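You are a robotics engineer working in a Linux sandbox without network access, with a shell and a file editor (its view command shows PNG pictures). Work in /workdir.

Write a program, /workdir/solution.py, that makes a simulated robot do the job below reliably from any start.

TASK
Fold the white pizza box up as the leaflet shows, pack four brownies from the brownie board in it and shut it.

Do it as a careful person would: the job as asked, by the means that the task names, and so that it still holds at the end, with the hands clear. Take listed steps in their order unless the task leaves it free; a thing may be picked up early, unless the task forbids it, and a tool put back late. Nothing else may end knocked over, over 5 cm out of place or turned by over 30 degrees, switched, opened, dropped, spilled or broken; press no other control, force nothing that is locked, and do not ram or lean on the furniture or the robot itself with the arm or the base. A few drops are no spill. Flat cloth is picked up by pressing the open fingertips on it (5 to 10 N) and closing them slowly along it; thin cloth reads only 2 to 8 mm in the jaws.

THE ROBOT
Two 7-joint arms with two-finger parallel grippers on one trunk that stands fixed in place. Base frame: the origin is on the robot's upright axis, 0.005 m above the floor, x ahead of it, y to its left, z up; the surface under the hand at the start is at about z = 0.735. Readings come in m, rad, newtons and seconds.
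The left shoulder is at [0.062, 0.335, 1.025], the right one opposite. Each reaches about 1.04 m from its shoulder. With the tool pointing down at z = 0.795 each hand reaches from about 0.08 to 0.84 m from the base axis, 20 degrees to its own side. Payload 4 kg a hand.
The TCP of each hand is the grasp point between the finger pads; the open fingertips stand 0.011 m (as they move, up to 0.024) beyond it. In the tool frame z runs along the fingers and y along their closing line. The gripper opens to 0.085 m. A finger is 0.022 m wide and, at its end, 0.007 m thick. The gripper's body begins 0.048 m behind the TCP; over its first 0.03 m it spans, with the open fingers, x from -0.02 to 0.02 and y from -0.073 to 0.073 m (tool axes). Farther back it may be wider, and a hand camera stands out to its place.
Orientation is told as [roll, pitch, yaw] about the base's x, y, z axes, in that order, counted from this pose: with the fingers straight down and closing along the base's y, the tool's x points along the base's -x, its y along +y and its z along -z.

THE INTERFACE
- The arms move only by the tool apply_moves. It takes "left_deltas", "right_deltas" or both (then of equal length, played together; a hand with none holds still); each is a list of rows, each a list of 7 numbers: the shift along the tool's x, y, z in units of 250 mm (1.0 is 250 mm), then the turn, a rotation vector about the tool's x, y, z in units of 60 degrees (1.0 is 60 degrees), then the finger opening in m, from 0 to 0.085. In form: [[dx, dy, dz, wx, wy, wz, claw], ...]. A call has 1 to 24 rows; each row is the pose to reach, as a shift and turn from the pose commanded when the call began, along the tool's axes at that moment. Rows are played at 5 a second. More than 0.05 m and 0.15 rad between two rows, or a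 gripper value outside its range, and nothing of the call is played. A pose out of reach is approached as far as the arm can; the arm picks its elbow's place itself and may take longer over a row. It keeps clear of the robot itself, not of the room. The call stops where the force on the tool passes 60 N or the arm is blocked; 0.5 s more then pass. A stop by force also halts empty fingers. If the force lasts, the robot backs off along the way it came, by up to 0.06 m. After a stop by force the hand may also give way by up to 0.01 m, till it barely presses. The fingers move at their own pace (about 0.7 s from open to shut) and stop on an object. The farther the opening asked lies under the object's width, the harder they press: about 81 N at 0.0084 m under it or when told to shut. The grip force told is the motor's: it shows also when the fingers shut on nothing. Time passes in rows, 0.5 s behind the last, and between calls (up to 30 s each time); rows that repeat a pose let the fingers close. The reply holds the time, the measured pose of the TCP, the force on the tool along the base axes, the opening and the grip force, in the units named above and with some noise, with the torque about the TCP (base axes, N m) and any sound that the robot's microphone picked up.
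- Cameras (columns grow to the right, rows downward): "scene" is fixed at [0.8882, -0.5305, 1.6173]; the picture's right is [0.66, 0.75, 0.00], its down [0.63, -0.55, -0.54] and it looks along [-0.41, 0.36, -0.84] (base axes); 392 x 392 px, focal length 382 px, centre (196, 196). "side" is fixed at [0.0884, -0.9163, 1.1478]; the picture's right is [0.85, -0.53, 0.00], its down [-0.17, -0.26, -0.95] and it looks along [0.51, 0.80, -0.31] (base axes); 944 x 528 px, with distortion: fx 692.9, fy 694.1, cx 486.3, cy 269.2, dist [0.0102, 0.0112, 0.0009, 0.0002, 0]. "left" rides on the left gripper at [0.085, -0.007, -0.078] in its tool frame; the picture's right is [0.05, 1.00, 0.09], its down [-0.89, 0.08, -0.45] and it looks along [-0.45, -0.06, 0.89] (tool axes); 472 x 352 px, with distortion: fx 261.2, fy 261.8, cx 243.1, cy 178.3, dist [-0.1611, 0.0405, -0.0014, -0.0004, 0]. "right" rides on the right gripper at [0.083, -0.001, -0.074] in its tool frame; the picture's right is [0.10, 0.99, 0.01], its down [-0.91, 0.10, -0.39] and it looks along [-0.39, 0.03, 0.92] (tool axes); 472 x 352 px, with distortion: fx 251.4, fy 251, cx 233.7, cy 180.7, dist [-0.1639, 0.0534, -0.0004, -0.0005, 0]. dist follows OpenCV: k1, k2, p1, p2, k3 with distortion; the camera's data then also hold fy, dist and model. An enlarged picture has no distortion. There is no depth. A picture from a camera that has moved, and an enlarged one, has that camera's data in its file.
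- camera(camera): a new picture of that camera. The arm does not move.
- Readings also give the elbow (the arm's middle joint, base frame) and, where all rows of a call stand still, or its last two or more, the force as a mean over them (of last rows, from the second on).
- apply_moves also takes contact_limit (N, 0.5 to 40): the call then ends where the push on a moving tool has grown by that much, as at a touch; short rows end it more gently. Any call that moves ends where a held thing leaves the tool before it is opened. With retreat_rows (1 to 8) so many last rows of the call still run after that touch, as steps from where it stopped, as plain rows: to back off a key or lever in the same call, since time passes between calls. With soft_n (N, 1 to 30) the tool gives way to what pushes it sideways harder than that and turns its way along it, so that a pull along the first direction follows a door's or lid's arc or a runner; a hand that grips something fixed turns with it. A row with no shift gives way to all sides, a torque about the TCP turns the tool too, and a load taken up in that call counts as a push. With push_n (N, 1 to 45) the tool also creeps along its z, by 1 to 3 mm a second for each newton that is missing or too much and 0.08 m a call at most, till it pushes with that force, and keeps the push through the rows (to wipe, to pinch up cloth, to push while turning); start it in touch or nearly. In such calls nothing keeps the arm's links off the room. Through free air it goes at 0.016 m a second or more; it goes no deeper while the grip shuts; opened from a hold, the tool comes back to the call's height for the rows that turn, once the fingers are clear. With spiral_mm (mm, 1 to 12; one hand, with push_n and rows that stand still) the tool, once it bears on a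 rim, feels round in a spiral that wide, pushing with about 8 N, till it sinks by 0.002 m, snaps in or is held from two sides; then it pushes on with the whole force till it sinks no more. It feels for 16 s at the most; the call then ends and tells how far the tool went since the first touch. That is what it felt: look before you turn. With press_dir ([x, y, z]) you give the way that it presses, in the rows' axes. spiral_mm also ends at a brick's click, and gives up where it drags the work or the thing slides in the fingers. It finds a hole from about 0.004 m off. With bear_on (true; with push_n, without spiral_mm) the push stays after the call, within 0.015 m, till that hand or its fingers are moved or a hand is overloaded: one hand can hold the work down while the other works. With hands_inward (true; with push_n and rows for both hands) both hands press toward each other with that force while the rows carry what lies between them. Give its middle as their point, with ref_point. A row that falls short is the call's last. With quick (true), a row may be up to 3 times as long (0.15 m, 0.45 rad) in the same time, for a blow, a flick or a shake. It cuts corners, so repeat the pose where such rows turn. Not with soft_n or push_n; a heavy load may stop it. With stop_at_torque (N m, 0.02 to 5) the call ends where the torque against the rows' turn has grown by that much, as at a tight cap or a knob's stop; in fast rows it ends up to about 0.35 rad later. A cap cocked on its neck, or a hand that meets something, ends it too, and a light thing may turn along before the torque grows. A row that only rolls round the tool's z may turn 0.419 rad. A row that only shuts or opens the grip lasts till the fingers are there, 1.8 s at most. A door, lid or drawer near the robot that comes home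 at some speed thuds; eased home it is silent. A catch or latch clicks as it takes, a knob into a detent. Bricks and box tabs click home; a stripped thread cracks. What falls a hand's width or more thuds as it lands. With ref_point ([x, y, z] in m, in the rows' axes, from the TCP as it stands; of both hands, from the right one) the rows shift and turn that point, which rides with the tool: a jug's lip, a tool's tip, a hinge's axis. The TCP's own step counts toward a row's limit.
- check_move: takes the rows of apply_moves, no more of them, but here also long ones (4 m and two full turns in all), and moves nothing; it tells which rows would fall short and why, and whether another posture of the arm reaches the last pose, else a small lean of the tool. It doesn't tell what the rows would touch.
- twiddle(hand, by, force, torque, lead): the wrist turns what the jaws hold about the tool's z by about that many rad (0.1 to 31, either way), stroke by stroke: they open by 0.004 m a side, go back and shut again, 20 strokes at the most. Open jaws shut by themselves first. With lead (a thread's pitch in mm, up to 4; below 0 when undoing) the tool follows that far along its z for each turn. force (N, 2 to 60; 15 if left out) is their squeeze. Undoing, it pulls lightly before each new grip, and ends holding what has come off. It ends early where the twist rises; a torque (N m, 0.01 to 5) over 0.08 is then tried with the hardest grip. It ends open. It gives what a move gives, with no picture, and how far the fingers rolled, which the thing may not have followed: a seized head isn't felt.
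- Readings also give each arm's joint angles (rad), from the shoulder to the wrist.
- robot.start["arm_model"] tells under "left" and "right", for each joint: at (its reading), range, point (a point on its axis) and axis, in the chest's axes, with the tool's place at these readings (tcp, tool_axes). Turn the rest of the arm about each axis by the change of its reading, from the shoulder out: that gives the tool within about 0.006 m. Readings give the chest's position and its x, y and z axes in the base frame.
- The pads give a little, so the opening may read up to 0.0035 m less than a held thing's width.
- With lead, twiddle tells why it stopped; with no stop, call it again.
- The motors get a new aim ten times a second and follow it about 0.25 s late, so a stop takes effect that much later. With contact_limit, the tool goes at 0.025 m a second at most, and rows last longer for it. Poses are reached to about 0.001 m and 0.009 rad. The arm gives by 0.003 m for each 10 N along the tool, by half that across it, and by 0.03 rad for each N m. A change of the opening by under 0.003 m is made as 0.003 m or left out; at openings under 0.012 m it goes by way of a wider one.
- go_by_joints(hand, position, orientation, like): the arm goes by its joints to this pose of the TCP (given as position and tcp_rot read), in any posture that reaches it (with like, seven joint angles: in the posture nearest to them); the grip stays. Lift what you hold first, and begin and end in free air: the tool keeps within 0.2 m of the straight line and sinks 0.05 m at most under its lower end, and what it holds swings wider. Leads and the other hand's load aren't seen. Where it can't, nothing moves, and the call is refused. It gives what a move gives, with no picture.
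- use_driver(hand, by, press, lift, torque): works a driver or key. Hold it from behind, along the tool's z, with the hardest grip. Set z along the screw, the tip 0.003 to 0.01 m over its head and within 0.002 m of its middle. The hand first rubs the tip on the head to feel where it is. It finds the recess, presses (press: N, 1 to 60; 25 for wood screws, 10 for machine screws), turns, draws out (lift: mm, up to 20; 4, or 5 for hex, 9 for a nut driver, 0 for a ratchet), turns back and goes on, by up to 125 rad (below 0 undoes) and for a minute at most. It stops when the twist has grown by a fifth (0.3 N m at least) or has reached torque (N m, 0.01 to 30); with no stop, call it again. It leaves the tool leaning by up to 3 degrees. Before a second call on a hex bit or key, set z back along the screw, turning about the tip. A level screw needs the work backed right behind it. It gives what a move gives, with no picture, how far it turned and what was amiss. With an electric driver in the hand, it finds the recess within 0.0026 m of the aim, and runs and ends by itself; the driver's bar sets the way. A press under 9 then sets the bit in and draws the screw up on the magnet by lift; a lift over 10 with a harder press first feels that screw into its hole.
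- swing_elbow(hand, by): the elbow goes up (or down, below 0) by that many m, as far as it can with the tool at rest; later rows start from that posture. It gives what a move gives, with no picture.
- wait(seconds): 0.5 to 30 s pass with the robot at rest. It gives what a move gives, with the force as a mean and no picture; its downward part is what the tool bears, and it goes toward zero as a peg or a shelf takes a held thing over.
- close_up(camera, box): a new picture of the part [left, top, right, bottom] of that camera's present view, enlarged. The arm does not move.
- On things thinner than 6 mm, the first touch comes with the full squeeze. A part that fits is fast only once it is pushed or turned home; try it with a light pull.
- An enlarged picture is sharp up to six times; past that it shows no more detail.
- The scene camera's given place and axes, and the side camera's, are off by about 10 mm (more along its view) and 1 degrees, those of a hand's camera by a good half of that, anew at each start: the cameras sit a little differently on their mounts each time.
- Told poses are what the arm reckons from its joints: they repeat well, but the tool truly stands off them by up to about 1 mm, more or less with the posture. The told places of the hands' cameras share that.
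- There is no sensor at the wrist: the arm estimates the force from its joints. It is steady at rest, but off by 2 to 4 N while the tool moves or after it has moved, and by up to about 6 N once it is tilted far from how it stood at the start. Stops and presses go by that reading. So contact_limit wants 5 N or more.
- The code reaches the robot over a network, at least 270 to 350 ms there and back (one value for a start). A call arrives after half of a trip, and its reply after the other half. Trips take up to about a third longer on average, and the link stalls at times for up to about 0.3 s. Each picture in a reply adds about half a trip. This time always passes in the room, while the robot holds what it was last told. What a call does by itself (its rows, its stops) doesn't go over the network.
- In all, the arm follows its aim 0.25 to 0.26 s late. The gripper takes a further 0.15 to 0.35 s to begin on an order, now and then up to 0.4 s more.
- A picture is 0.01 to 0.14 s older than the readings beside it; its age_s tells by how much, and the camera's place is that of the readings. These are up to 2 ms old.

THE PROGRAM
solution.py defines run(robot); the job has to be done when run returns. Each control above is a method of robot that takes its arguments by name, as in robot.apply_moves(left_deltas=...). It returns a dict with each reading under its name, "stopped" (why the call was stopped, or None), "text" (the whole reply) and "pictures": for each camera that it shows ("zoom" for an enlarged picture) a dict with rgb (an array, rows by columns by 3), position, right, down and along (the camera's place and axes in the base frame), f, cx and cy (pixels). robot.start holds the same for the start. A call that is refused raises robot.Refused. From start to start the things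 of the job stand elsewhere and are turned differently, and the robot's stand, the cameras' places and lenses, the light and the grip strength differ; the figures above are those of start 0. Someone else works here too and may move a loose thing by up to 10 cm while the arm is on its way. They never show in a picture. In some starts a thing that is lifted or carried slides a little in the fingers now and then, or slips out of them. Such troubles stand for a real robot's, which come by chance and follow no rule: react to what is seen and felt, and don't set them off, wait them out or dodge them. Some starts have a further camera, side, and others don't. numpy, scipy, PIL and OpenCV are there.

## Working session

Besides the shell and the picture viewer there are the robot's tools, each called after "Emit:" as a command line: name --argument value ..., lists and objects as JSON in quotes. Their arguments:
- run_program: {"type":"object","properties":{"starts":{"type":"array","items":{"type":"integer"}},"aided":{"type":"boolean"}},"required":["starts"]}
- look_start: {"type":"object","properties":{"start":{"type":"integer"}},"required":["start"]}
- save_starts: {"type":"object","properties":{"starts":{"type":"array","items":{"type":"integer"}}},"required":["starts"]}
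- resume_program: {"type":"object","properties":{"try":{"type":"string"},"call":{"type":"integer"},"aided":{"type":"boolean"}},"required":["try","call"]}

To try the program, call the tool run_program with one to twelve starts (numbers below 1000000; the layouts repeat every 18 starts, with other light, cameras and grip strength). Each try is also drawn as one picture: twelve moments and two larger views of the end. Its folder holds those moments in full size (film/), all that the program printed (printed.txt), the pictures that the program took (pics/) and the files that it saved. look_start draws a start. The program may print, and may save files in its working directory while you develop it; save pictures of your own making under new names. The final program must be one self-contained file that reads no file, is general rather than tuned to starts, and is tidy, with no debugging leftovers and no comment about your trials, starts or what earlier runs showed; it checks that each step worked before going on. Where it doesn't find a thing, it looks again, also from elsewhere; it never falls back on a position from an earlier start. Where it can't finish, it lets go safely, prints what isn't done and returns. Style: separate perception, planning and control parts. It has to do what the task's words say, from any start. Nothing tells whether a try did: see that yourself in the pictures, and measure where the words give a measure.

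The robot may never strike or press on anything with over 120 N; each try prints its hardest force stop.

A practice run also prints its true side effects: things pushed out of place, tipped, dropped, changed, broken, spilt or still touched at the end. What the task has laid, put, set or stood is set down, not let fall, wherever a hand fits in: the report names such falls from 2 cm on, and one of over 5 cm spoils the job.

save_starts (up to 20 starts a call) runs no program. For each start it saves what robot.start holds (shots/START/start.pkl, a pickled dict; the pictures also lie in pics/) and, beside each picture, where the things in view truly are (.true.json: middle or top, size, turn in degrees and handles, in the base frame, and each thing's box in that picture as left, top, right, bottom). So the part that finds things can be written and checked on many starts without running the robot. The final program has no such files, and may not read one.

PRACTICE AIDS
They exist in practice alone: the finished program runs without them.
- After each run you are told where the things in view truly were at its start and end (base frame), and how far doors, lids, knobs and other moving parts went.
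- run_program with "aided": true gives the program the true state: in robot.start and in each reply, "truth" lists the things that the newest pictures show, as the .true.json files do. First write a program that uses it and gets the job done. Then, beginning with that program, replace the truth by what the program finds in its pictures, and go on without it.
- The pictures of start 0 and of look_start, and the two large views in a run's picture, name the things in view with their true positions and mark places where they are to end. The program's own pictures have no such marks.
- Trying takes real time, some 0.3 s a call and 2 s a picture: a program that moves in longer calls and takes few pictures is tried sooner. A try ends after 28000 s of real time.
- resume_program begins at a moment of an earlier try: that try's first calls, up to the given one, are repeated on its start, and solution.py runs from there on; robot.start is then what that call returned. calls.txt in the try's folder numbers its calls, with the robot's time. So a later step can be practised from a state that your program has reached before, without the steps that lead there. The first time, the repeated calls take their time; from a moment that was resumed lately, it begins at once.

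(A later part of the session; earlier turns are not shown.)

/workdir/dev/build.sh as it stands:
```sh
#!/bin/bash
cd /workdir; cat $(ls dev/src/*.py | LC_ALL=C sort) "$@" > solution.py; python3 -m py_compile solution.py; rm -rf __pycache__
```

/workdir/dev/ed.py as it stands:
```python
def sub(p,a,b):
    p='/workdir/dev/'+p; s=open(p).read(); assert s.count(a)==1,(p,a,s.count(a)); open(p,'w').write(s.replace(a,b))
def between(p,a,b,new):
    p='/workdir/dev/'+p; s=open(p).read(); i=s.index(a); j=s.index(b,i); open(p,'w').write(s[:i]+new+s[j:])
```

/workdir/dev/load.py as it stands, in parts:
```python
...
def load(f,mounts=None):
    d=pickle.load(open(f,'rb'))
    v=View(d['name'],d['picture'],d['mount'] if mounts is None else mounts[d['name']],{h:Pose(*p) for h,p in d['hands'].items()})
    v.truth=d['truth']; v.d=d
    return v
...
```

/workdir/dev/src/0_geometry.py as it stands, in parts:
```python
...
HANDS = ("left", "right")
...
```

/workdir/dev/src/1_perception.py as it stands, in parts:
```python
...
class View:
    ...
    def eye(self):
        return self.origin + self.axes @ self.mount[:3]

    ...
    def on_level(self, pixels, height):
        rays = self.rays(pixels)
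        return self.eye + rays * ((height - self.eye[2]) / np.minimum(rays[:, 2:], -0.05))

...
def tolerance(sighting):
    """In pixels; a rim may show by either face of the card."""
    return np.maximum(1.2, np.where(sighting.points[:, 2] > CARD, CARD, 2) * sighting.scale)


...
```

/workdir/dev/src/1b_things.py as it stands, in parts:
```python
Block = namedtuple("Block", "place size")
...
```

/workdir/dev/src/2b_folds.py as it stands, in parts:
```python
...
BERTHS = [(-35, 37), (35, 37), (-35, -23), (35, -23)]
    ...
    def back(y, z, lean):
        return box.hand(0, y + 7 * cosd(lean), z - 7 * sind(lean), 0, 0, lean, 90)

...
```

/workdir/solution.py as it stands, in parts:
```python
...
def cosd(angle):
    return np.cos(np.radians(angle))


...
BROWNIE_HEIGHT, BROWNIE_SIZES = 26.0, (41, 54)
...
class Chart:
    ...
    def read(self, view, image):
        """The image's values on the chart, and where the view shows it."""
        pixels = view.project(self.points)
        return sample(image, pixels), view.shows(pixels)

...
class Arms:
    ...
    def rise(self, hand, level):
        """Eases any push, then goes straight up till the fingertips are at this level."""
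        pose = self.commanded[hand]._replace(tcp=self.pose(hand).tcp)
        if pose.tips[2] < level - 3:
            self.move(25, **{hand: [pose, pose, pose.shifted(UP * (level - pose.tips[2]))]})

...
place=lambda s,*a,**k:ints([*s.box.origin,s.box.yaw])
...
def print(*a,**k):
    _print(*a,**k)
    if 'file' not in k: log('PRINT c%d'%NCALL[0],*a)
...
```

Emit:
resume_program --try "152_start104" --call 141 --aided true

```text
start 104: the program ran to its end; ended at 486 s after 77 calls; force stops 0; side effects: none; picture: runs/167_start104/film.png
truly, at the start (base frame, m): white pizza box middle [0.524, 0.273, 0.749], turned -51.0 degrees; brownie middle [0.468, -0.218, 0.772], turned -157.0 degrees; white pizza box inside top [0.525, 0.274, 0.75], turned -51.0 degrees; brownie middle [0.396, -0.164, 0.772], turned -39.0 degrees; brownie middle [0.526, -0.166, 0.772], turned 129.0 degrees; brownie middle [0.459, -0.117, 0.772], turned -142.0 degrees; brownie board middle [0.474, -0.17, 0.753], turned 139.0 degrees; white pizza box front wall middle [0.447, 0.211, 0.749], turned to -0.0 degrees (shut 90.0, open 0.0); white pizza box wall top middle [0.428, 0.195, 0.749], turned to -0.0 degrees (shut 90.0, open 0.0); white pizza box inner wall middle [0.409, 0.18, 0.749], turned to 0.0 degrees (shut 90.0, open 0.0); white pizza box right front ear middle [0.514, 0.126, 0.749], turned to -0.0 degrees (shut 90.0, open 0.0); white pizza box right side middle [0.592, 0.189, 0.749], turned to 0.0 degrees (shut 90.0, open 0.0); box leaflet middle [0.751, -0.288, 0.88], turned -101.0 degrees; white pizza box left front ear middle [0.378, 0.293, 0.749], turned to -0.0 degrees (shut 90.0, open 0.0); white pizza box left side middle [0.456, 0.357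, 0.749], turned to 0.0 degrees (shut 90.0, open 0.0); white pizza box back wall middle [0.6, 0.334, 0.749], turned to -0.0 degrees (shut 90.0, open 0.0)
truly, at the end (base frame, m): white pizza box middle [0.461, 0.211, 0.749], turned -95.0 degrees; brownie middle [0.468, -0.218, 0.772], turned -157.0 degrees; white pizza box inside top [0.462, 0.211, 0.75], turned -95.0 degrees; brownie middle [0.396, -0.164, 0.772], turned -39.0 degrees; brownie middle [0.526, -0.166, 0.772], turned 129.0 degrees; brownie middle [0.459, -0.117, 0.772], turned -142.0 degrees; white pizza box left back ear middle [0.538, 0.267, 0.771], turned to 92.7 degrees (shut 90.0, open 0.0); white pizza box right back ear middle [0.527, 0.143, 0.771], turned to 92.8 degrees (shut 90.0, open 0.0); white pizza box left side middle [0.468, 0.298, 0.77], turned to 89.1 degrees (shut 90.0, open 0.0); white pizza box right side middle [0.454, 0.124, 0.77], turned to 89.1 degrees (shut 90.0, open 0.0); white pizza box left front ear middle [0.392, 0.276, 0.771], turned to 89.5 degrees (shut 90.0, open 0.0); white pizza box right lid wing middle [0.646, 0.097, 0.749], turned to 0.1 degrees (shut 90.0, open 0.0); white pizza box wall top middle [0.387, 0.217, 0.792], turned to 87.0 degrees (shut 90.0, open 0.0); white pizza box back wall middle [0.559, 0.203, 0.749], turned to 0.0 degrees (shut 90.0, open 0.0); white pizza box left lid wing middle [0.662, 0.293, 0.749], turned to 0.0 degrees (shut 90.0, open 0.0); white pizza box right front ear middle [0.383, 0.157, 0.771], turned to 89.5 degrees (shut 90.0, open 0.0)
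truly, parts that move: white pizza box front wall turns from 90 (shut) to 0 (open) degrees: -0 at the start, -0 to 91.7 on the way, 89.3 at the end; white pizza box wall top turns from 90 (shut) to 0 (open) degrees: -0 at the start, -0 to 87.4 on the way, 87 at the end; white pizza box inner wall turns from 90 (shut) to 0 (open) degrees: 0 at the start, -0.1 to 111.3 on the way, 92.1 at the end; white pizza box right front ear turns from 90 (shut) to 0 (open) degrees: -0 at the start, -0 to 105.7 on the way, 89.5 at the end; white pizza box right side turns from 90 (shut) to 0 (open) degrees: 0 at the start, 0 to 89.1 on the way, 89.1 at the end; white pizza box left front ear turns from 90 (shut) to 0 (open) degrees: -0 at the start, -0 to 105.4 on the way, 89.5 at the end; white pizza box left side turns from 90 (shut) to 0 (open) degrees: 0 at the start, 0 to 89.1 on the way, 89.1 at the end; white pizza box back wall turns from 90 (shut) to 0 (open) degrees: -0 at the start, -0 to -0 on the way, 0 at the end
Trying again: the card isn't between the fingers as it should be.
```

```bash
cd /workdir; cut -c1-170 runs/167_start104/log.txt
```

```text
152_104:36:141
c3 t338 v2 locate 0.85 e(-1.8 -0.2 0.5 -0.7) LBE=92 LFE=76 LS=82 RBE=92 RFE=76 RS=82
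c3 t338 v2 slide_to_station 460,209,747,-94 e(-1.8 -0.2 0.5 -0.7) 
c3 t338 v2 front_stands [0.0] e(-1.8 -0.2 0.5 -0.7) 
c5 t342 v3 see_front [18.0, 21.0] e(-1.8 -0.2 0.5 -0.7) FW=11 WT=34
c11 t353 v5 begin 3,-3,36 gl1.00 e(-1.8 -0.2 0.5 -0.7) 
  ! c18 stopped in row 1 (right hand): the held thing left the tool; the commanded pose is now the measured one 
  ! c21 stopped in row 3 (right hand): the held thing left the tool; the commanded pose is now the measured one 
c31 t392 v5 play r w35.3 g27 z15 84.5/79.2/23.3 tab(-45.69 40.78) w35.3 F(-2,10)  e(-1.9 0.8 0.5 -0.7) FW=84 IW=23 LFE=91 LS=87 RFE=91 RS=87 WT=79
PRINT c31 Trying again: the card isn't between the fingers as it should be.
c38 t406 v7 locate 0.87 e(-1.8 0.1 0.5 -0.7) IW=12 LFE=81 LS=82 RFE=81 RS=82
c38 t406 v7 slide_to_station 461,209,747,-94 e(-1.8 0.1 0.5 -0.7) 
c38 t406 v7 front_stands [0.36] e(-1.8 0.1 0.5 -0.7) 
c40 t410 v8 see_front [51.0, 52.5] e(-1.8 0.1 0.5 -0.7) FW=51 WT=44
c46 t422 v10 begin 3,-2,35 gl1.00 e(-1.8 0.1 0.5 -0.7) 
c66 t459 v10 play r w9.2 g30 z5 90.0/68.8/111.3 tab(-5.98 2.95) w9.2 F(3,0)  e(-1.8 0.1 0.5 -0.7) FW=90 IW=111 LFE=89 LS=88 RFE=89 RS=88 WT=68
  ! c70 click, click
c70 t469 v10 play r w13.9 g0 z20 90.5/87.4/91.6 tab(-7.25 0.84) w13.9 F(-4,40) click, click e(-1.8 0.1 0.5 -0.7) IW=91 WT=87
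c72 t474 v10 play r w21.5 g0 z71 89.3/87.0/92.1 tab(-7.19 1.03) w21.5 F(-1,2)  e(-1.8 0.1 0.5 -0.7) 
c77 t484 v12 locate 0.90 e(-1.7 -0.2 0.5 -0.7) 
END FW=90 IW=91 LBE=92 LFE=89 LS=88 RBE=92 RFE=89 RS=88 WT=87
```

```bash
cd /workdir; cat dev/src/1b_things.py dev/src/2c_places.py
```

```text
Block = namedtuple("Block", "place size")


def dark_spots(view, low, high, height):
    """Middles of brownie-sized dark patches on this level, the clearest first."""
    chart = Chart(np.array(low[:2]) - 45, np.array(high[:2]) + 45, height, 2.0)
    red, shown = chart.read(view, view.rgb[..., 0])
    red = cv2.blur(red, (3, 3))
    core = ndimage.maximum_filter(cv2.blur(np.where(shown, red, np.float32(255)), (9, 9)), 7)
    ring = [np.roll(red * shown, (round(22 * sind(a)), round(22 * cosd(a))), (0, 1)) for a in range(0, 360, 20)]
    contrast = cv2.GaussianBlur(np.log((np.percentile(ring, 40, axis=0) + 5) / (core + 5)), (0, 0), 2)
    peaks = (contrast == ndimage.maximum_filter(contrast, 31)) & (contrast > 0.3)
    return chart.points[peaks][np.argsort(-contrast[peaks])]


def fit_block(views, foot, height, sizes, play):
    """The square block whose edges show best, standing within `play` of `foot`."""
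    cell = sizes[0] / 90
    steps = np.arange(-sizes[1] / 2 - play, sizes[1] / 2 + play, cell)
    band = np.linspace(-0.4, 0.4, 15) * sizes[0]

    def edge_strength(frame):
        strength = 0
        for view, level in itertools.product(views, (0, height)):
            pixels = view.project(frame.at(np.concatenate(np.meshgrid(steps, band, level), axis=-1)))
            colours = np.array([sample(view.rgb[..., k], pixels) for k in range(3)])
            slopes = ndimage.gaussian_filter1d(colours - 0.6 * colours[2], 1.3, order=1) * view.shows(pixels)
            in_sight = (level > 0) | (np.sign(steps) * (frame.local(view.eye)[0] - steps) > 0)
            strength = strength + np.linalg.norm(np.median(slopes, axis=1), axis=0) * in_sight
        return np.sqrt(strength)

    def best_at(frame):
        strengths = np.array([edge_strength(frame), edge_strength(frame.sub(0, 0, yaw=90))])
        pairs = [strengths[:, :-span] + strengths[:, span:] for span in range(90, int(sizes[1] / cell))]
        pair = max(pairs, key=lambda both: both.max(axis=1).sum())
        size = (len(steps) - pair.shape[1]) * cell
        return pair.max(axis=1).sum(), Block(frame.sub(*(steps[pair.argmax(axis=1)] + size / 2)), size)

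    block = Block(Frame(foot), 0)
    for turns in (range(0, 90, 3), range(-4, 5)):
        block = max((best_at(block.place.sub(0, 0, yaw=by)) for by in turns), key=lambda found: found[0])[1]
    return block


def beyond_block(block, points):
    """Level distances of the points from a block, below zero within it."""
    beyond = np.abs(block.place.local(points)[..., :2]) - block.size / 2
    return np.linalg.norm(np.maximum(beyond, 0), axis=-1) + np.minimum(beyond.max(axis=-1), 0)


def within(outline, points):
    """Which of the points, in the outline's own frame, lie inside it."""
    low = outline[:, :2].min(axis=0) - 2
    columns, rows = (outline[:, :2].max(axis=0) - low + 3).astype(int)
    mask = cv2.fillPoly(np.zeros((rows, columns), np.float32), [np.round(outline[:, :2] - low).astype(np.int32)], 1)
    return sample(mask, points[..., :2] - low) > 0.5


def table_edge(points, votes, headings):
    """The line that cuts off the most cells that aren't wood, as a frame with x pointing onto the table."""
    best = (np.inf, None)
    for angle in headings:
        depths = Frame(yaw=angle).local(points)[:, 0]
        order = np.argsort(depths)
        cut_off = np.cumsum(votes[order])
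        if cut_off.min() < best[0]:
            best = (cut_off.min(), Frame(points[order[cut_off.argmin()]], angle))
    return best[1]


class Table:
    """A map of the table top: where it ends, and how far it is to the things that stand on it."""

    def __init__(self, views, blank):
        self.chart = chart = Chart((100, -700), (1100, 800), blank.origin[2], 5.0)
        card = within(BLANK_OUTLINE, blank.local(chart.points))
        near_card = ndimage.binary_dilation(card, iterations=3)
        around = ndimage.binary_dilation(near_card, iterations=12) & ~near_card
        wood, pale = np.zeros(card.shape), np.zeros(card.shape)
        for hand in HANDS:
            warmth, shown = map(np.array, zip(*(chart.read(view, view.warmth) for view in views if view.name == hand)))
            if (shown & card).sum() > 100:
                warm = warmth > (np.median(warmth[shown & card]) + np.median(warmth[shown & around])) / 2
                wood += (shown & warm).sum(axis=0)
                pale += (shown & ~warm & ~near_card).sum(axis=0)
        votes = np.sign(wood - pale)
        near, left = chart.points[..., 0] < 520, chart.points[..., 1] > 450
        front = table_edge(chart.points[near], votes[near], range(-20, 21))
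        self.edges = [front, table_edge(chart.points[left], votes[left], [front.yaw - 90])]
        far = (chart.points[..., 0] > 650) & (chart.points[..., 1] < 150) & ~near_card
        covered = ((pale > 0) | far) & (wood == 0) & (self.from_edge(chart.points) > 30)
        parts, _ = ndimage.label(ndimage.binary_opening(covered, np.ones((3, 3))))
        stand = (parts > 0) & (np.bincount(parts.ravel())[parts] * chart.cell ** 2 > 12000)
        stand[:, -1] = True
        self.to_stand = chart.cell * ndimage.distance_transform_edt(~stand)
        self.board = None

    def from_edge(self, points):
        return np.min([edge.local(points)[..., 0] for edge in self.edges], axis=0)

    def clearance(self, points):
        """Distances to the leaflet's stand, the board with its brownies and what juts over the table's left end."""
        height = points[..., 2] - self.chart.height
        stand = np.hypot(sample(self.to_stand, self.chart.cells(points)), np.maximum(height - STAND_HEIGHT, 0))
        board = np.maximum(beyond_block(self.board, points), height - BOARD_HEIGHT - BROWNIE_HEIGHT)
        return np.min([stand, board, self.edges[1].local(points)[..., 0] - np.clip(height, 0, 80)], axis=0)


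def top_patch(view, image, place, half=12):
    """The image's values where a brownie at this place has its top."""
    steps = np.linspace(-half, half, 9)
    return sample(image, view.project(place.at([(x, y, BROWNIE_HEIGHT) for x in steps for y in steps])))


def stands_out(view, place):
    """Whether a brownie's top at this place is both darker and less warm than the wood round it, as no shadow is."""
    ring = view.project(place.at([(50 * cosd(a), 50 * sind(a), BROWNIE_HEIGHT) for a in range(0, 360, 10)]))
    ring = ring[view.shows(ring)]
    return len(ring) > 0 and all(
        np.percentile(sample(image, ring), 65) - np.median(top_patch(view, image, place)) > least
        for image, least in ((np.log(view.rgb[..., 0] + 6), 0.35), (view.warmth, 0.08)))


def covers_place(view, place):
    """Whether a brownie shows in all quarters of this place: darker than wood, or less brown where it glares."""
    red = view.rgb[..., 0]
    signs = [(red, 5), (red - 0.8 * view.rgb[..., 2], 55)]
    return all(sum(np.percentile(top_patch(view, image, place.sub(11 * x, 11 * y), 8), rank)
                   / max(np.median(image[view.clear > 0]), 20) for image, rank in signs) < 1.7
               for x in BOTH for y in BOTH)


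def without_dark_things(view):
    masked, red = copy.copy(view), cv2.blur(view.rgb[..., 0], (3, 3))
    broad = ndimage.minimum_filter(ndimage.maximum_filter(red, 11), 21)
    masked.clear = view.clear * (broad > 0.55 * ndimage.maximum_filter(broad, 61))
    return masked


def find_board(views, table):
    """The board, looked for under the brownies."""
    top = table.chart.height + BOARD_HEIGHT + BROWNIE_HEIGHT
    spots = np.array([spot[:2] for view in views for spot in dark_spots(view, view.eye - 230, view.eye + 230, top)
                      if table.from_edge(spot) > 25 and stands_out(view, Frame(spot - BROWNIE_HEIGHT * UP))])
    if len(spots) < 4:
        raise Failure("the brownies aren't found")
    gaps = cdist(spots, spots)
    spots = spots[gaps[gaps.sum(axis=1).argmin()] < BOARD_SIZES[1]]
    middle = (spots.min(axis=0) + spots.max(axis=0)) / 2
    overhead = sorted(views, key=lambda view: np.linalg.norm(view.eye[:2] - middle))[:2]
    return fit_block([without_dark_things(view) for view in overhead], (*middle, table.chart.height),
                     BOARD_HEIGHT, BOARD_SIZES, 25)


def tray_block(box):
    return Block(box, np.array([2 * SIDE_X + CARD, 2 * END_Y + CARD]))


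def over_tray(box, point):
    return beyond_block(tray_block(box), point) < 0


def loose_brownies(view, table, box):
    """The brownies on the board and on the table that a picture shows from nearly above."""
    level = table.chart.height
    feet = [(spot[0], spot[1], level + BOARD_HEIGHT * (beyond_block(table.board, spot) < 0))
            for spot in dark_spots(view, view.eye - 130, view.eye + 130, level + BOARD_HEIGHT / 2 + BROWNIE_HEIGHT)
            if table.from_edge(spot) > 25 and not over_tray(box, spot)]
    blocks = [fit_block([view], foot, BROWNIE_HEIGHT, BROWNIE_SIZES, 14) for foot in feet]
    return [block for block in blocks if stands_out(view, block.place)]


def slip_between(before, after, place):
    """How far a brownie, first seen at this place, has stayed behind the hand whose camera took both pictures."""
    points = place.at([(x, y, BROWNIE_HEIGHT) for x in range(-14, 15) for y in range(-10, 45)])

    def pattern(view, shift):
        return np.log(sample(view.grey, view.project(points + shift)) + 6)

    rise = after.eye - before.eye
    return min(np.arange(0, rise[2] + 1, 0.5), key=lambda slip: np.std(pattern(before, 0) - pattern(after, rise - slip * UP)))


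class TrayView(namedtuple("TrayView", "view box")):
    """A picture of the open box from above. Against one of the empty box, it tells brownies from shadows."""

    def brightness(self, spot):
        view, box = self
        patch = top_patch(view, view.blue, box.sub(spot[0], spot[1], CARD))
        return (np.percentile(patch, 70) + 5) / (np.percentile(top_patch(view, view.blue, box, 80), 90) + 5)

    def holds(self, spot, empty):
        return self.brightness(spot) < 0.6 * empty.brightness(spot)

    def brownies(self, empty):
        view, box = self
        spots = dark_spots(view, box.origin - 110, box.origin + 110, box.origin[2] + CARD + BROWNIE_HEIGHT)
        blocks = [fit_block([view], spot - BROWNIE_HEIGHT * UP, BROWNIE_HEIGHT, BROWNIE_SIZES, 14)
                  for spot in spots if over_tray(box, spot)]
        return [block for block in blocks if self.holds(box.local(block.place.origin), empty)]


# Where the box has to lie for the folds, and how the other hand holds it down.

Work = namedtuple("Work", "hand parts stances")
Station = namedtuple("Station", "place outline grips")


def stances(spots, headings, lean=25):
    return [(x, y, toward + roll, lean, toward) for (x, y), toward, roll in itertools.product(spots, headings, (0, 180))]


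def side_stances(side):
    return stances([(-side * 40, 0)], outward(-side) + np.array([0, -30, 30, -60, 60]))


def near_hand(side):
    return "right" if side > 0 else "left"


def side_work(side, hand, camera):
    return Work(hand, [partial(side_strokes, side=side, camera=camera)], side_stances(side))


def ears_work(side):
    parts = [partial(ear_strokes, side=side, end=end) for end in BOTH] + [partial(upright_strokes, side=side)]
    return Work(near_hand(side), parts, side_stances(side))


def lid_work(*lid):
    return Work("left", [lambda box: lid_lift_strokes(box, *lid), back_wall_strokes], TRAY_STANCES)


def wing_work(side, creased=False):
    parts = (wing_grasp_strokes, wing_turn_strokes, wing_flatten_strokes, wing_release_strokes)
    return Work("left", [partial(part, side=side) for part in parts[2 * creased:]], TRAY_STANCES)


TRAY_STANCES = (stances([(0, -25)], (-90, -120, -60), 20) + stances([(25, 0)], (0, -30), 20)
                + stances([(28, -10)], [-38], 27))
FRONT_WORK = Work("right", [front_lift_strokes, front_roll_strokes],
                  stances([(0, 45), (-20, 38)], (135, 155)))
FLAP_WORK = Work("left", [flap_grasp_strokes, flap_turn_strokes], TRAY_STANCES)
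SHUTTING_WORK = Work("right", [lambda box: [stroke for hand, stroke in shutting_turns(box) if hand == "right"]], [])
PACKING_WORK = Work("right", [partial(laying_strokes, berth=berth, opening=40) for berth in BERTHS], [])


def margin(table, hand, poses, shifts=np.zeros(3)):
    """What is left of reach, of room round the hand and of table under low fingers, for each shift."""
    middles, radii = (np.concatenate(part) for part in zip(*(pose.spheres() for pose in poses)))
    middles = middles + np.asarray(shifts)[..., None, :]
    aloft = 10 * np.maximum(middles[..., 2] - table.chart.height - 15, 0)
    room = np.minimum(table.clearance(middles) - radii + 10, 2 * table.from_edge(middles) + aloft)
    return np.minimum(reach_margin(hand, poses, shifts), room.min(axis=-1))


def work_margins(table, box, work, shifts=np.zeros(3)):
    """Margins of the working hand, and of the holding hand in each of its stances."""
    poses = poses_of([stroke for part in work.parts for stroke in part(box)])[::2]
    holding = [pressing_pose(box, *stance) for stance in work.stances]
    gaps = arm_gaps(work.hand, poses, holding)
    return margin(table, work.hand, poses, shifts), np.array(
        [np.minimum(margin(table, OTHER[work.hand], [pose], shifts), gap) for pose, gap in zip(holding, gaps)])


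def work_margin(table, box, work, shifts=np.zeros(3)):
    working, holding = work_margins(table, box, work, shifts)
    return np.minimum(working, holding.max(axis=0)) if work.stances else working


def best_stance(table, box, work):
    return work.stances[np.minimum(work_margins(table, box, work)[1], 35).argmax()]


def best_side(table, box, sides):
    """The side wall to raise next, and the work that does it with the most room."""
    options = [(side, side_work(side, hand, camera)) for side in sides
               for hand in (near_hand(side), near_hand(-side)) for camera in (90, -90)]
    return max(options, key=lambda option: min(work_margin(table, box, option[1]), 35))


def best_place(table, works, outline, yaws):
    """The place for the box that leaves these works the most room."""
    middle = np.array([480, 160, table.chart.height])
    shifts = np.array([(x, y, 0) for x in range(-90, 140, 10) for y in range(-140, 150, 10)])
    floor = np.array([(x * SIDE_X, y * END_Y, 0) for x in BOTH for y in BOTH])
    best = (np.inf, None)
    for yaw in yaws:
        box = Frame(middle, yaw)
        card, corners = (box.at(points) + shifts[:, None] for points in (outline, floor))
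        margins = [work_margin(table, box, work, shifts) for work in works]
        margins += [2 * table.clearance(card).min(axis=1) - 20, table.from_edge(card).min(axis=1) + 50,
                    2 * table.from_edge(corners).min(axis=1) + 10]
        strain = np.exp(-np.clip(margins, -300, 100) / 12).sum(axis=0)
        if strain.min() < best[0]:
            best = (strain.min(), Frame(middle + shifts[strain.argmin()], yaw))
    return best[1]


def sliding_way(table, grips, outline, start, goal):
    """The grip and the places by which the box is slid to open ground, turned there and slid to the goal."""
    pivot = (outline.min(axis=0) + outline.max(axis=0)) / 2
    first, last = start.at(pivot), goal.at(pivot)
    yaws = start.yaw + wrap(goal.yaw - start.yaw) * np.clip(np.arange(-4, 13) / 8, 0, 1)
    best = (np.inf, None)
    for x, y in itertools.product(range(-120, 121, 30), range(-60, 181, 30)):
        via = (first + last) / 2 + (x, y, 0)
        middles = np.vstack([np.linspace(first, via, 5), [via] * 7, np.linspace(via, last, 5)])
        places = [Frame(middle, yaw).sub(*-pivot) for middle, yaw in zip(middles, yaws)]
        card = np.array([place.at(outline) for place in places])
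        room = np.concatenate([table.clearance(card).min(axis=1), table.from_edge(card).min(axis=1) + 25])
        cost = np.exp(-room / 10).sum() + np.linalg.norm(np.diff(middles, axis=0), axis=1).sum() / 500
        for grip in grips:
            strain = cost + 10 * np.exp(-margin(table, grip.hand, [grip.pose(place) for place in places]) / 15)
            if strain < best[0]:
                best = (strain, (grip, places))
    return best[1]


class WallGrip(namedtuple("WallGrip", "hand x y z camera thickness")):
    """A hold on a standing wall, by which the box is slid."""

    def pose(self, box, play=-2, lift=0):
        return box.hand(self.x, self.y, self.z + lift, self.camera, self.thickness + play)


def side_grips(side):
    return [WallGrip(hand, side * SIDE_X, 0, 18, camera, CARD) for hand in HANDS for camera in (90, -90)]


TRAY_GRIPS = [WallGrip("right", 0, 3.5 - END_Y, 31, camera, 3 * CARD) for camera in (180, 0)]


def fingers_round(brownie):
    """Middles of the open fingers, astride a brownie along its x."""
    return brownie.place.at([(x * (brownie.size / 2 + 12), y, 0) for x in BOTH for y in (-10, 0, 10)])


def grip_raise(table, brownie):
    """A brownie that lies at the board's foot is taken so much higher up that the fingers clear the board."""
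    level = table.chart.height + BOARD_HEIGHT
    return level - brownie.place.origin[2] if beyond_block(table.board, fingers_round(brownie)).min() < 9 else 0.0


def best_grasp(table, box, brownies, others):
    """The brownie to take next, its place turned so that the fingers have most room on its x."""
    def merit(brownie):
        place, fingers = brownie.place, fingers_round(brownie)
        rooms = [beyond_block(other, fingers).min() for other in others if apart(other.place, place, 0) > 10]
        rooms += [20, np.abs(beyond_block(tray_block(box), fingers)).min(),
                  margin(table, "right", [brownie_pose(place, height, 70) for height in (45, 70)])]
        turned = abs(wrap(place.yaw - box.yaw))
        if over_tray(box, place.origin):
            return min(rooms) - 10 * max(turned - 50, 0)
        return min(rooms) - grip_raise(table, brownie) / 2 - turned / 30 - 8 * over_tray(box, place.at((0, 50, 0)))

    return max((Block(place.sub(0, 0, yaw=by), size) for place, size in brownies for by in range(0, 360, 90)), key=merit)
```

```bash
cd /workdir; dev/build.sh; sed -n 1,30p solution.py; python3 - <<'E'
import ast,re
s=open('solution.py').read(); t=ast.parse(s)
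names=set()
for n in ast.walk(t):
    if isinstance(n,(ast.FunctionDef,ast.ClassDef)): names.add(n.name)
for n in t.body:
    if isinstance(n,ast.Assign):
        for x in ast.walk(n.targets[0]):
            if isinstance(x,ast.Name): names.add(x.id)
    if isinstance(n,(ast.Import,ast.ImportFrom)):
        for a in n.names: names.add(a.asname or a.name)
print([n for n in names if len(re.findall(r'\b%s\b'%n,s))<2])
print(max(map(len,s.split('\n'))), sum(len(l)>120 for l in s.split('\n')))
print([l for l in s.split('\n') if re.search(r'truth|open\(|pickle|\bstart \d|\brun \d',l)])
E
```

```text
"""Fold the pizza box as the leaflet shows, pack four brownies in it and shut it.

Lengths are in mm and angles in degrees. The box's frame lies on the table under the
middle of its floor, with y toward the lid, x toward the right side wall and z up.
"""
import contextlib
import copy
import itertools
import re
from collections import namedtuple
from functools import partial

import cv2
import numpy as np
from scipy import ndimage
from scipy.optimize import least_squares
from scipy.spatial.distance import cdist
from scipy.spatial.transform import Rotation

# ------------------------------------------------------------------------- geometry

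HANDS = ("left", "right")
OTHER = {"left": "right", "right": "left"}
BOTH = (-1, 1)
TOOL_DOWN = np.diag([-1.0, 1.0, -1.0])
UP = np.array([0.0, 0.0, 1.0])


def cosd(angle):
    return np.cos(np.radians(angle))
['on_level', 'run']
127 8
[]
```

```bash
cd /workdir; grep -n -B1 -A6 "def on_level" dev/src/*.py; awk 'length>120{print FILENAME":"FNR": "$0}' dev/src/*.py; grep -rn on_level dev/*.py | head -3; ls pics | head -60; ls shots | wc -l
```

```text
dev/src/1_perception.py-78-
dev/src/1_perception.py:79:    def on_level(self, pixels, height):
dev/src/1_perception.py-80-        rays = self.rays(pixels)
dev/src/1_perception.py-81-        return self.eye + rays * ((height - self.eye[2]) / np.minimum(rays[:, 2:], -0.05))
dev/src/1_perception.py-82-
dev/src/1_perception.py-83-    def unhidden(self, hands, step=4):
dev/src/1_perception.py-84-        """Mask of the pixels that no hand covers."""
dev/src/1_perception.py-85-        rows, columns = self.grey.shape
dev/src/1_perception.py:235:     agreeing = np.concatenate([s.lengthwise[s.found][np.abs(misfit(s, place, splay)) < tolerance(s)] for s in sightings])
dev/src/1b_things.py:183:     return min(np.arange(0, rise[2] + 1, 0.5), key=lambda slip: np.std(pattern(before, 0) - pattern(after, rise - slip * UP)))
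dev/src/2b_folds.py:18:     over = [pad(radius * cosd(a) + 1.5 * sind(a), 1.5 + radius * sind(a) - 1.5 * cosd(a)) for a in np.linspace(90, 155, 5)]
dev/src/2b_folds.py:269:         tops = [block.place.origin[2] + height - max(beyond_block(block, pose.tips) - 50, 0) for block, height in obstacles]
dev/src/2b_folds.py:306:             ("left", Stroke([back(171, 44, 14), back(132, 46, 22), back(110, 48, 28), back(90, 56, 30), back(70, 59, 30)], 8)),
dev/src/2c_places.py:10:     return [(x, y, toward + roll, lean, toward) for (x, y), toward, roll in itertools.product(spots, headings, (0, 180))]
dev/src/2c_places.py:157:     return max((Block(place.sub(0, 0, yaw=by), size) for place, size in brownies for by in range(0, 360, 90)), key=merit)
dev/src/4_job.py:375:             packed = [Block(self.box.sub(*berth, CARD), np.mean(BROWNIE_SIZES)) for berth in BERTHS if berth not in free]
lefts.png
m.png
scenes.png
32
```

```bash
cd /workdir; sed -n 60,100p dev/src/1_perception.py; sed -n 233,237p dev/src/1_perception.py; grep -n "rays" dev/src/*.py; python3 - <<'E'
import glob,json,numpy as np
from PIL import Image
ims=[]
for d in sorted(glob.glob('/workdir/shots/*'),key=lambda s:int(s.split('/')[-1])):
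    best=None
    for f in glob.glob(d+'/pics/*.true.json'):
        t=json.load(open(f)); t=t['things'] if isinstance(t,dict) else t
        for x in t:
            if 'leaflet' in x['name']:
                b=[v for k,v in x.items() if 'box' in k][0]
                a=(b[2]-b[0])*(b[3]-b[1])
                if 'scene' in f: best=(a,f,b)
    if best: 
        im=Image.open(best[1].replace('.true.json','.png')).crop(best[2]); ims.append((best[0],d,im))
print(len(ims))
W=Image.new('RGB',(8*190,4*220))
for k,(a,d,im) in enumerate(ims[:32]):
    W.paste(im.resize((190,220),Image.LANCZOS),(k%8*190,k//8*220))
W.save('/workdir/pics/m.png')
E
```

```text
        """Pixels of points in the base frame; far off the picture for those it can't show."""
        mount = self.mount if mount is None else mount
        seen = (points - self.origin - self.axes @ mount[:3]) @ self.camera_axes(mount)
        depth = np.maximum(seen[..., 2], 1.0)
        x, y = seen[..., 0] / depth, seen[..., 1] / depth
        k1, k2, p1, p2, k3 = self.dist
        r2 = np.minimum(x * x + y * y, 2.4)
        radial = 1 + r2 * (k1 + r2 * (k2 + r2 * k3))
        skew = 2 * np.clip(p1 * y + p2 * x, -0.01, 0.01)
        bent = np.stack([x * (radial + skew) + p2 * r2, y * (radial + skew) + p1 * r2], axis=-1)
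        return bent * self.focal + self.centre

    def rays(self, pixels):
        """Unit vectors in the base frame through these pixels."""
        bent = (np.asarray(pixels, float).reshape(-1, 1, 2) - self.centre) / self.focal
        flat = cv2.undistortPoints(bent, np.eye(3), self.dist).reshape(-1, 2)
        rays = np.column_stack([flat, np.ones(len(flat))]) @ self.camera_axes(self.mount).T
        return rays / np.linalg.norm(rays, axis=1, keepdims=True)

    def on_level(self, pixels, height):
        rays = self.rays(pixels)
        return self.eye + rays * ((height - self.eye[2]) / np.minimum(rays[:, 2:], -0.05))

    def unhidden(self, hands, step=4):
        """Mask of the pixels that no hand covers."""
        rows, columns = self.grey.shape
        grid = np.stack(np.meshgrid(np.arange(step / 2, columns, step), np.arange(step / 2, rows, step)), axis=-1)
        rays = self.rays(grid)
        clear = np.ones(len(rays), bool)
        for hand, pose in hands.items():
            middles, radii = pose.spheres(body=hand != self.name)
            offsets = middles - self.eye
            along = rays @ offsets.T
            clear &= ~((along > 0) & ((offsets ** 2).sum(axis=1) - along ** 2 < radii ** 2)).any(axis=1)
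        coarse = clear.reshape(grid.shape[:2]).astype(np.float32)
        return cv2.resize(coarse, (columns, rows), interpolation=cv2.INTER_NEAREST)

    def shows(self, pixels):
        rows, columns = self.grey.shape
        within = (pixels >= 1).all(axis=-1) & (pixels < (columns - 2, rows - 2)).all(axis=-1)
        return within & (sample(self.clear, pixels) > 0.5)
            mounts[name][:] = mount
    sought = np.concatenate([s.lengthwise for s in sightings])
    agreeing = np.concatenate([s.lengthwise[s.found][np.abs(misfit(s, place, splay)) < tolerance(s)] for s in sightings])
    return place, min((agreeing == way).sum() / max((sought == way).sum(), 15) for way in (False, True))

dev/src/1_perception.py:72:    def rays(self, pixels):
dev/src/1_perception.py:76:        rays = np.column_stack([flat, np.ones(len(flat))]) @ self.camera_axes(self.mount).T
dev/src/1_perception.py:77:        return rays / np.linalg.norm(rays, axis=1, keepdims=True)
dev/src/1_perception.py:80:        rays = self.rays(pixels)
dev/src/1_perception.py:81:        return self.eye + rays * ((height - self.eye[2]) / np.minimum(rays[:, 2:], -0.05))
dev/src/1_perception.py:87:        rays = self.rays(grid)
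dev/src/1_perception.py:88:        clear = np.ones(len(rays), bool)
dev/src/1_perception.py:92:            along = rays @ offsets.T
9
```

View /workdir/pics/m.png

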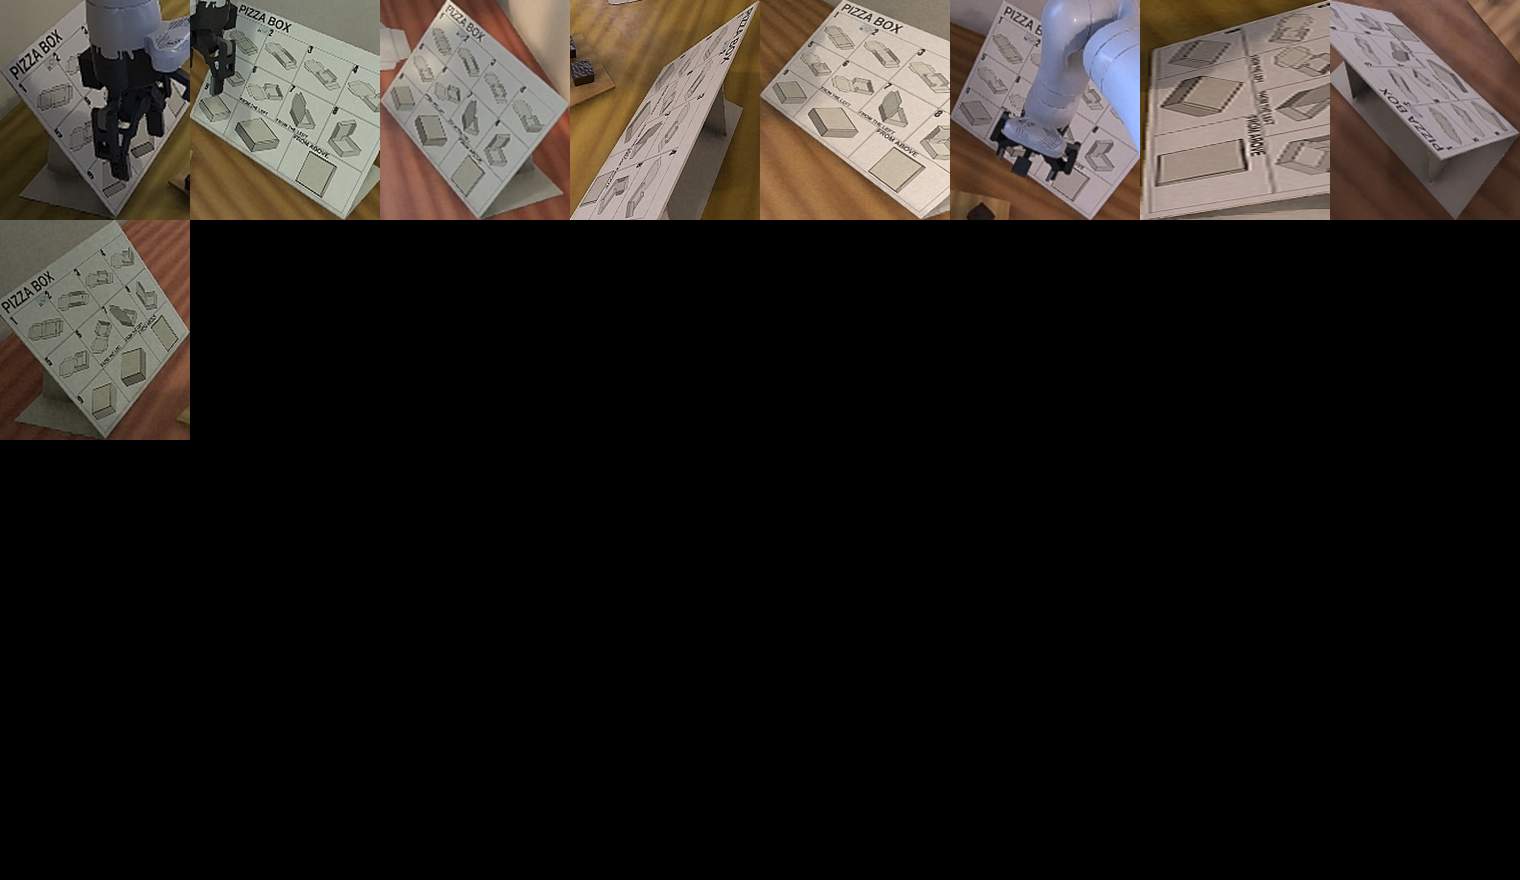

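```bash
cd /workdir; cat > /tmp/e.py <<'E'
exec(open('dev/ed.py').read())
sub('src/1_perception.py','''    def on_level(self, pixels, height):
        rays = self.rays(pixels)
        return self.eye + rays * ((height - self.eye[2]) / np.minimum(rays[:, 2:], -0.05))

''','')
sub('src/1_perception.py','''< tolerance(s)] for s in sightings])''','''< tolerance(s)]
                               for s in sightings])''')
sub('src/1b_things.py','''    return min(np.arange(0, rise[2] + 1, 0.5), key=lambda slip''','''    return min(np.arange(0, rise[2] + 1, 0.5),
               key=lambda slip''')
sub('src/2b_folds.py','''- 1.5 * cosd(a)) for a in np.linspace(90, 155, 5)]''','''- 1.5 * cosd(a))
            for a in np.linspace(90, 155, 5)]''')
sub('src/2b_folds.py','''- 50, 0) for block, height in obstacles]''','''- 50, 0)
                for block, height in obstacles]''')
sub('src/2b_folds.py','''back(90, 56, 30), back(70, 59, 30)], 8)),''','''back(90, 56, 30),
                             back(70, 59, 30)], 8)),''')
sub('src/2c_places.py','''lean, toward) for (x, y), toward, roll in''','''lean, toward)
            for (x, y), toward, roll in''')
sub('src/2c_places.py','''    return max((Block(place.sub(0, 0, yaw=by), size) for place, size in brownies for by in range(0, 360, 90)), key=merit)''','''    ways = [Block(place.sub(0, 0, yaw=by), size) for place, size in brownies for by in range(0, 360, 90)]
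    return max(ways, key=merit)''')
sub('src/4_job.py','''np.mean(BROWNIE_SIZES)) for berth in BERTHS if''','''np.mean(BROWNIE_SIZES))
                      for berth in BERTHS if''')
E
python3 /tmp/e.py; dev/build.sh; awk 'length>120' solution.py | wc -l; grep -n '"scene"' solution.py; wc -l solution.py
```

```text
0
1332:        self.mounts = {name: np.zeros(6) for name in ("scene",) + HANDS}
1879 solution.py
```

```bash
cd /workdir; cat > /tmp/e.py <<'E'
exec(open('dev/ed.py').read())
sub('src/3_control.py','''{name: np.zeros(6) for name in ("scene",) + HANDS}''','''{hand: np.zeros(6) for hand in HANDS}''')
E
python3 /tmp/e.py; dev/build.sh; sed -n 22,58p dev/src/1_perception.py
```

```text
              -1: (SIDE_CUT, CARD, [-1]), 1: (SIDE_CUT, CARD, [1])}
FLAT_BLANK = edges(*FLAT_PARTS.values())
TRAY_PARTS = {"front rim": ([(0, -78.6), (80, -78.6)], RIM, BOTH), "side rims": ([(86, -68), (86, 68)], RIM, BOTH),
              "foot": ([(0, -77.5), (87.5, -77.5), (87.5, 68)], 0, BOTH)}
FRONT_RIM = edges(TRAY_PARTS["front rim"])
BACK_RIM = edges(([(80, 79), (0, 79)], RIM, BOTH))


def sample(image, pixels):
    """Values of a one-channel image between its pixels."""
    return ndimage.map_coordinates(image, [pixels[..., 1], pixels[..., 0]], order=1, mode="nearest")


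class View:
    """A picture with its camera. `mount` corrects the camera's told place: a shift and a turn."""

    def __init__(self, name, picture, mount, hands):
        self.name, self.mount = name, mount
        self.rgb = np.asarray(picture["rgb"], np.float32)
        self.origin = np.array(picture["position"]) * 1000
        self.axes = np.column_stack([picture[key] for key in ("right", "down", "along")])
        self.focal = np.array([picture["f"], picture.get("fy", picture["f"])])
        self.centre = np.array([picture["cx"], picture["cy"]]) - 0.5
        self.dist = np.array(picture.get("dist", np.zeros(5)), float)
        smooth = cv2.GaussianBlur(self.rgb, (0, 0), 0.7)
        self.blue = smooth[..., 2]
        self.grey = smooth.mean(axis=2)
        self.warmth = np.log((smooth[..., 0] + 6) / (self.blue + 6))
        self.clear = self.unhidden(hands)

    @property
    def eye(self):
        return self.origin + self.axes @ self.mount[:3]

    def camera_axes(self, mount):
        return self.axes @ Rotation.from_rotvec(np.radians(mount[3:])).as_matrix()
```

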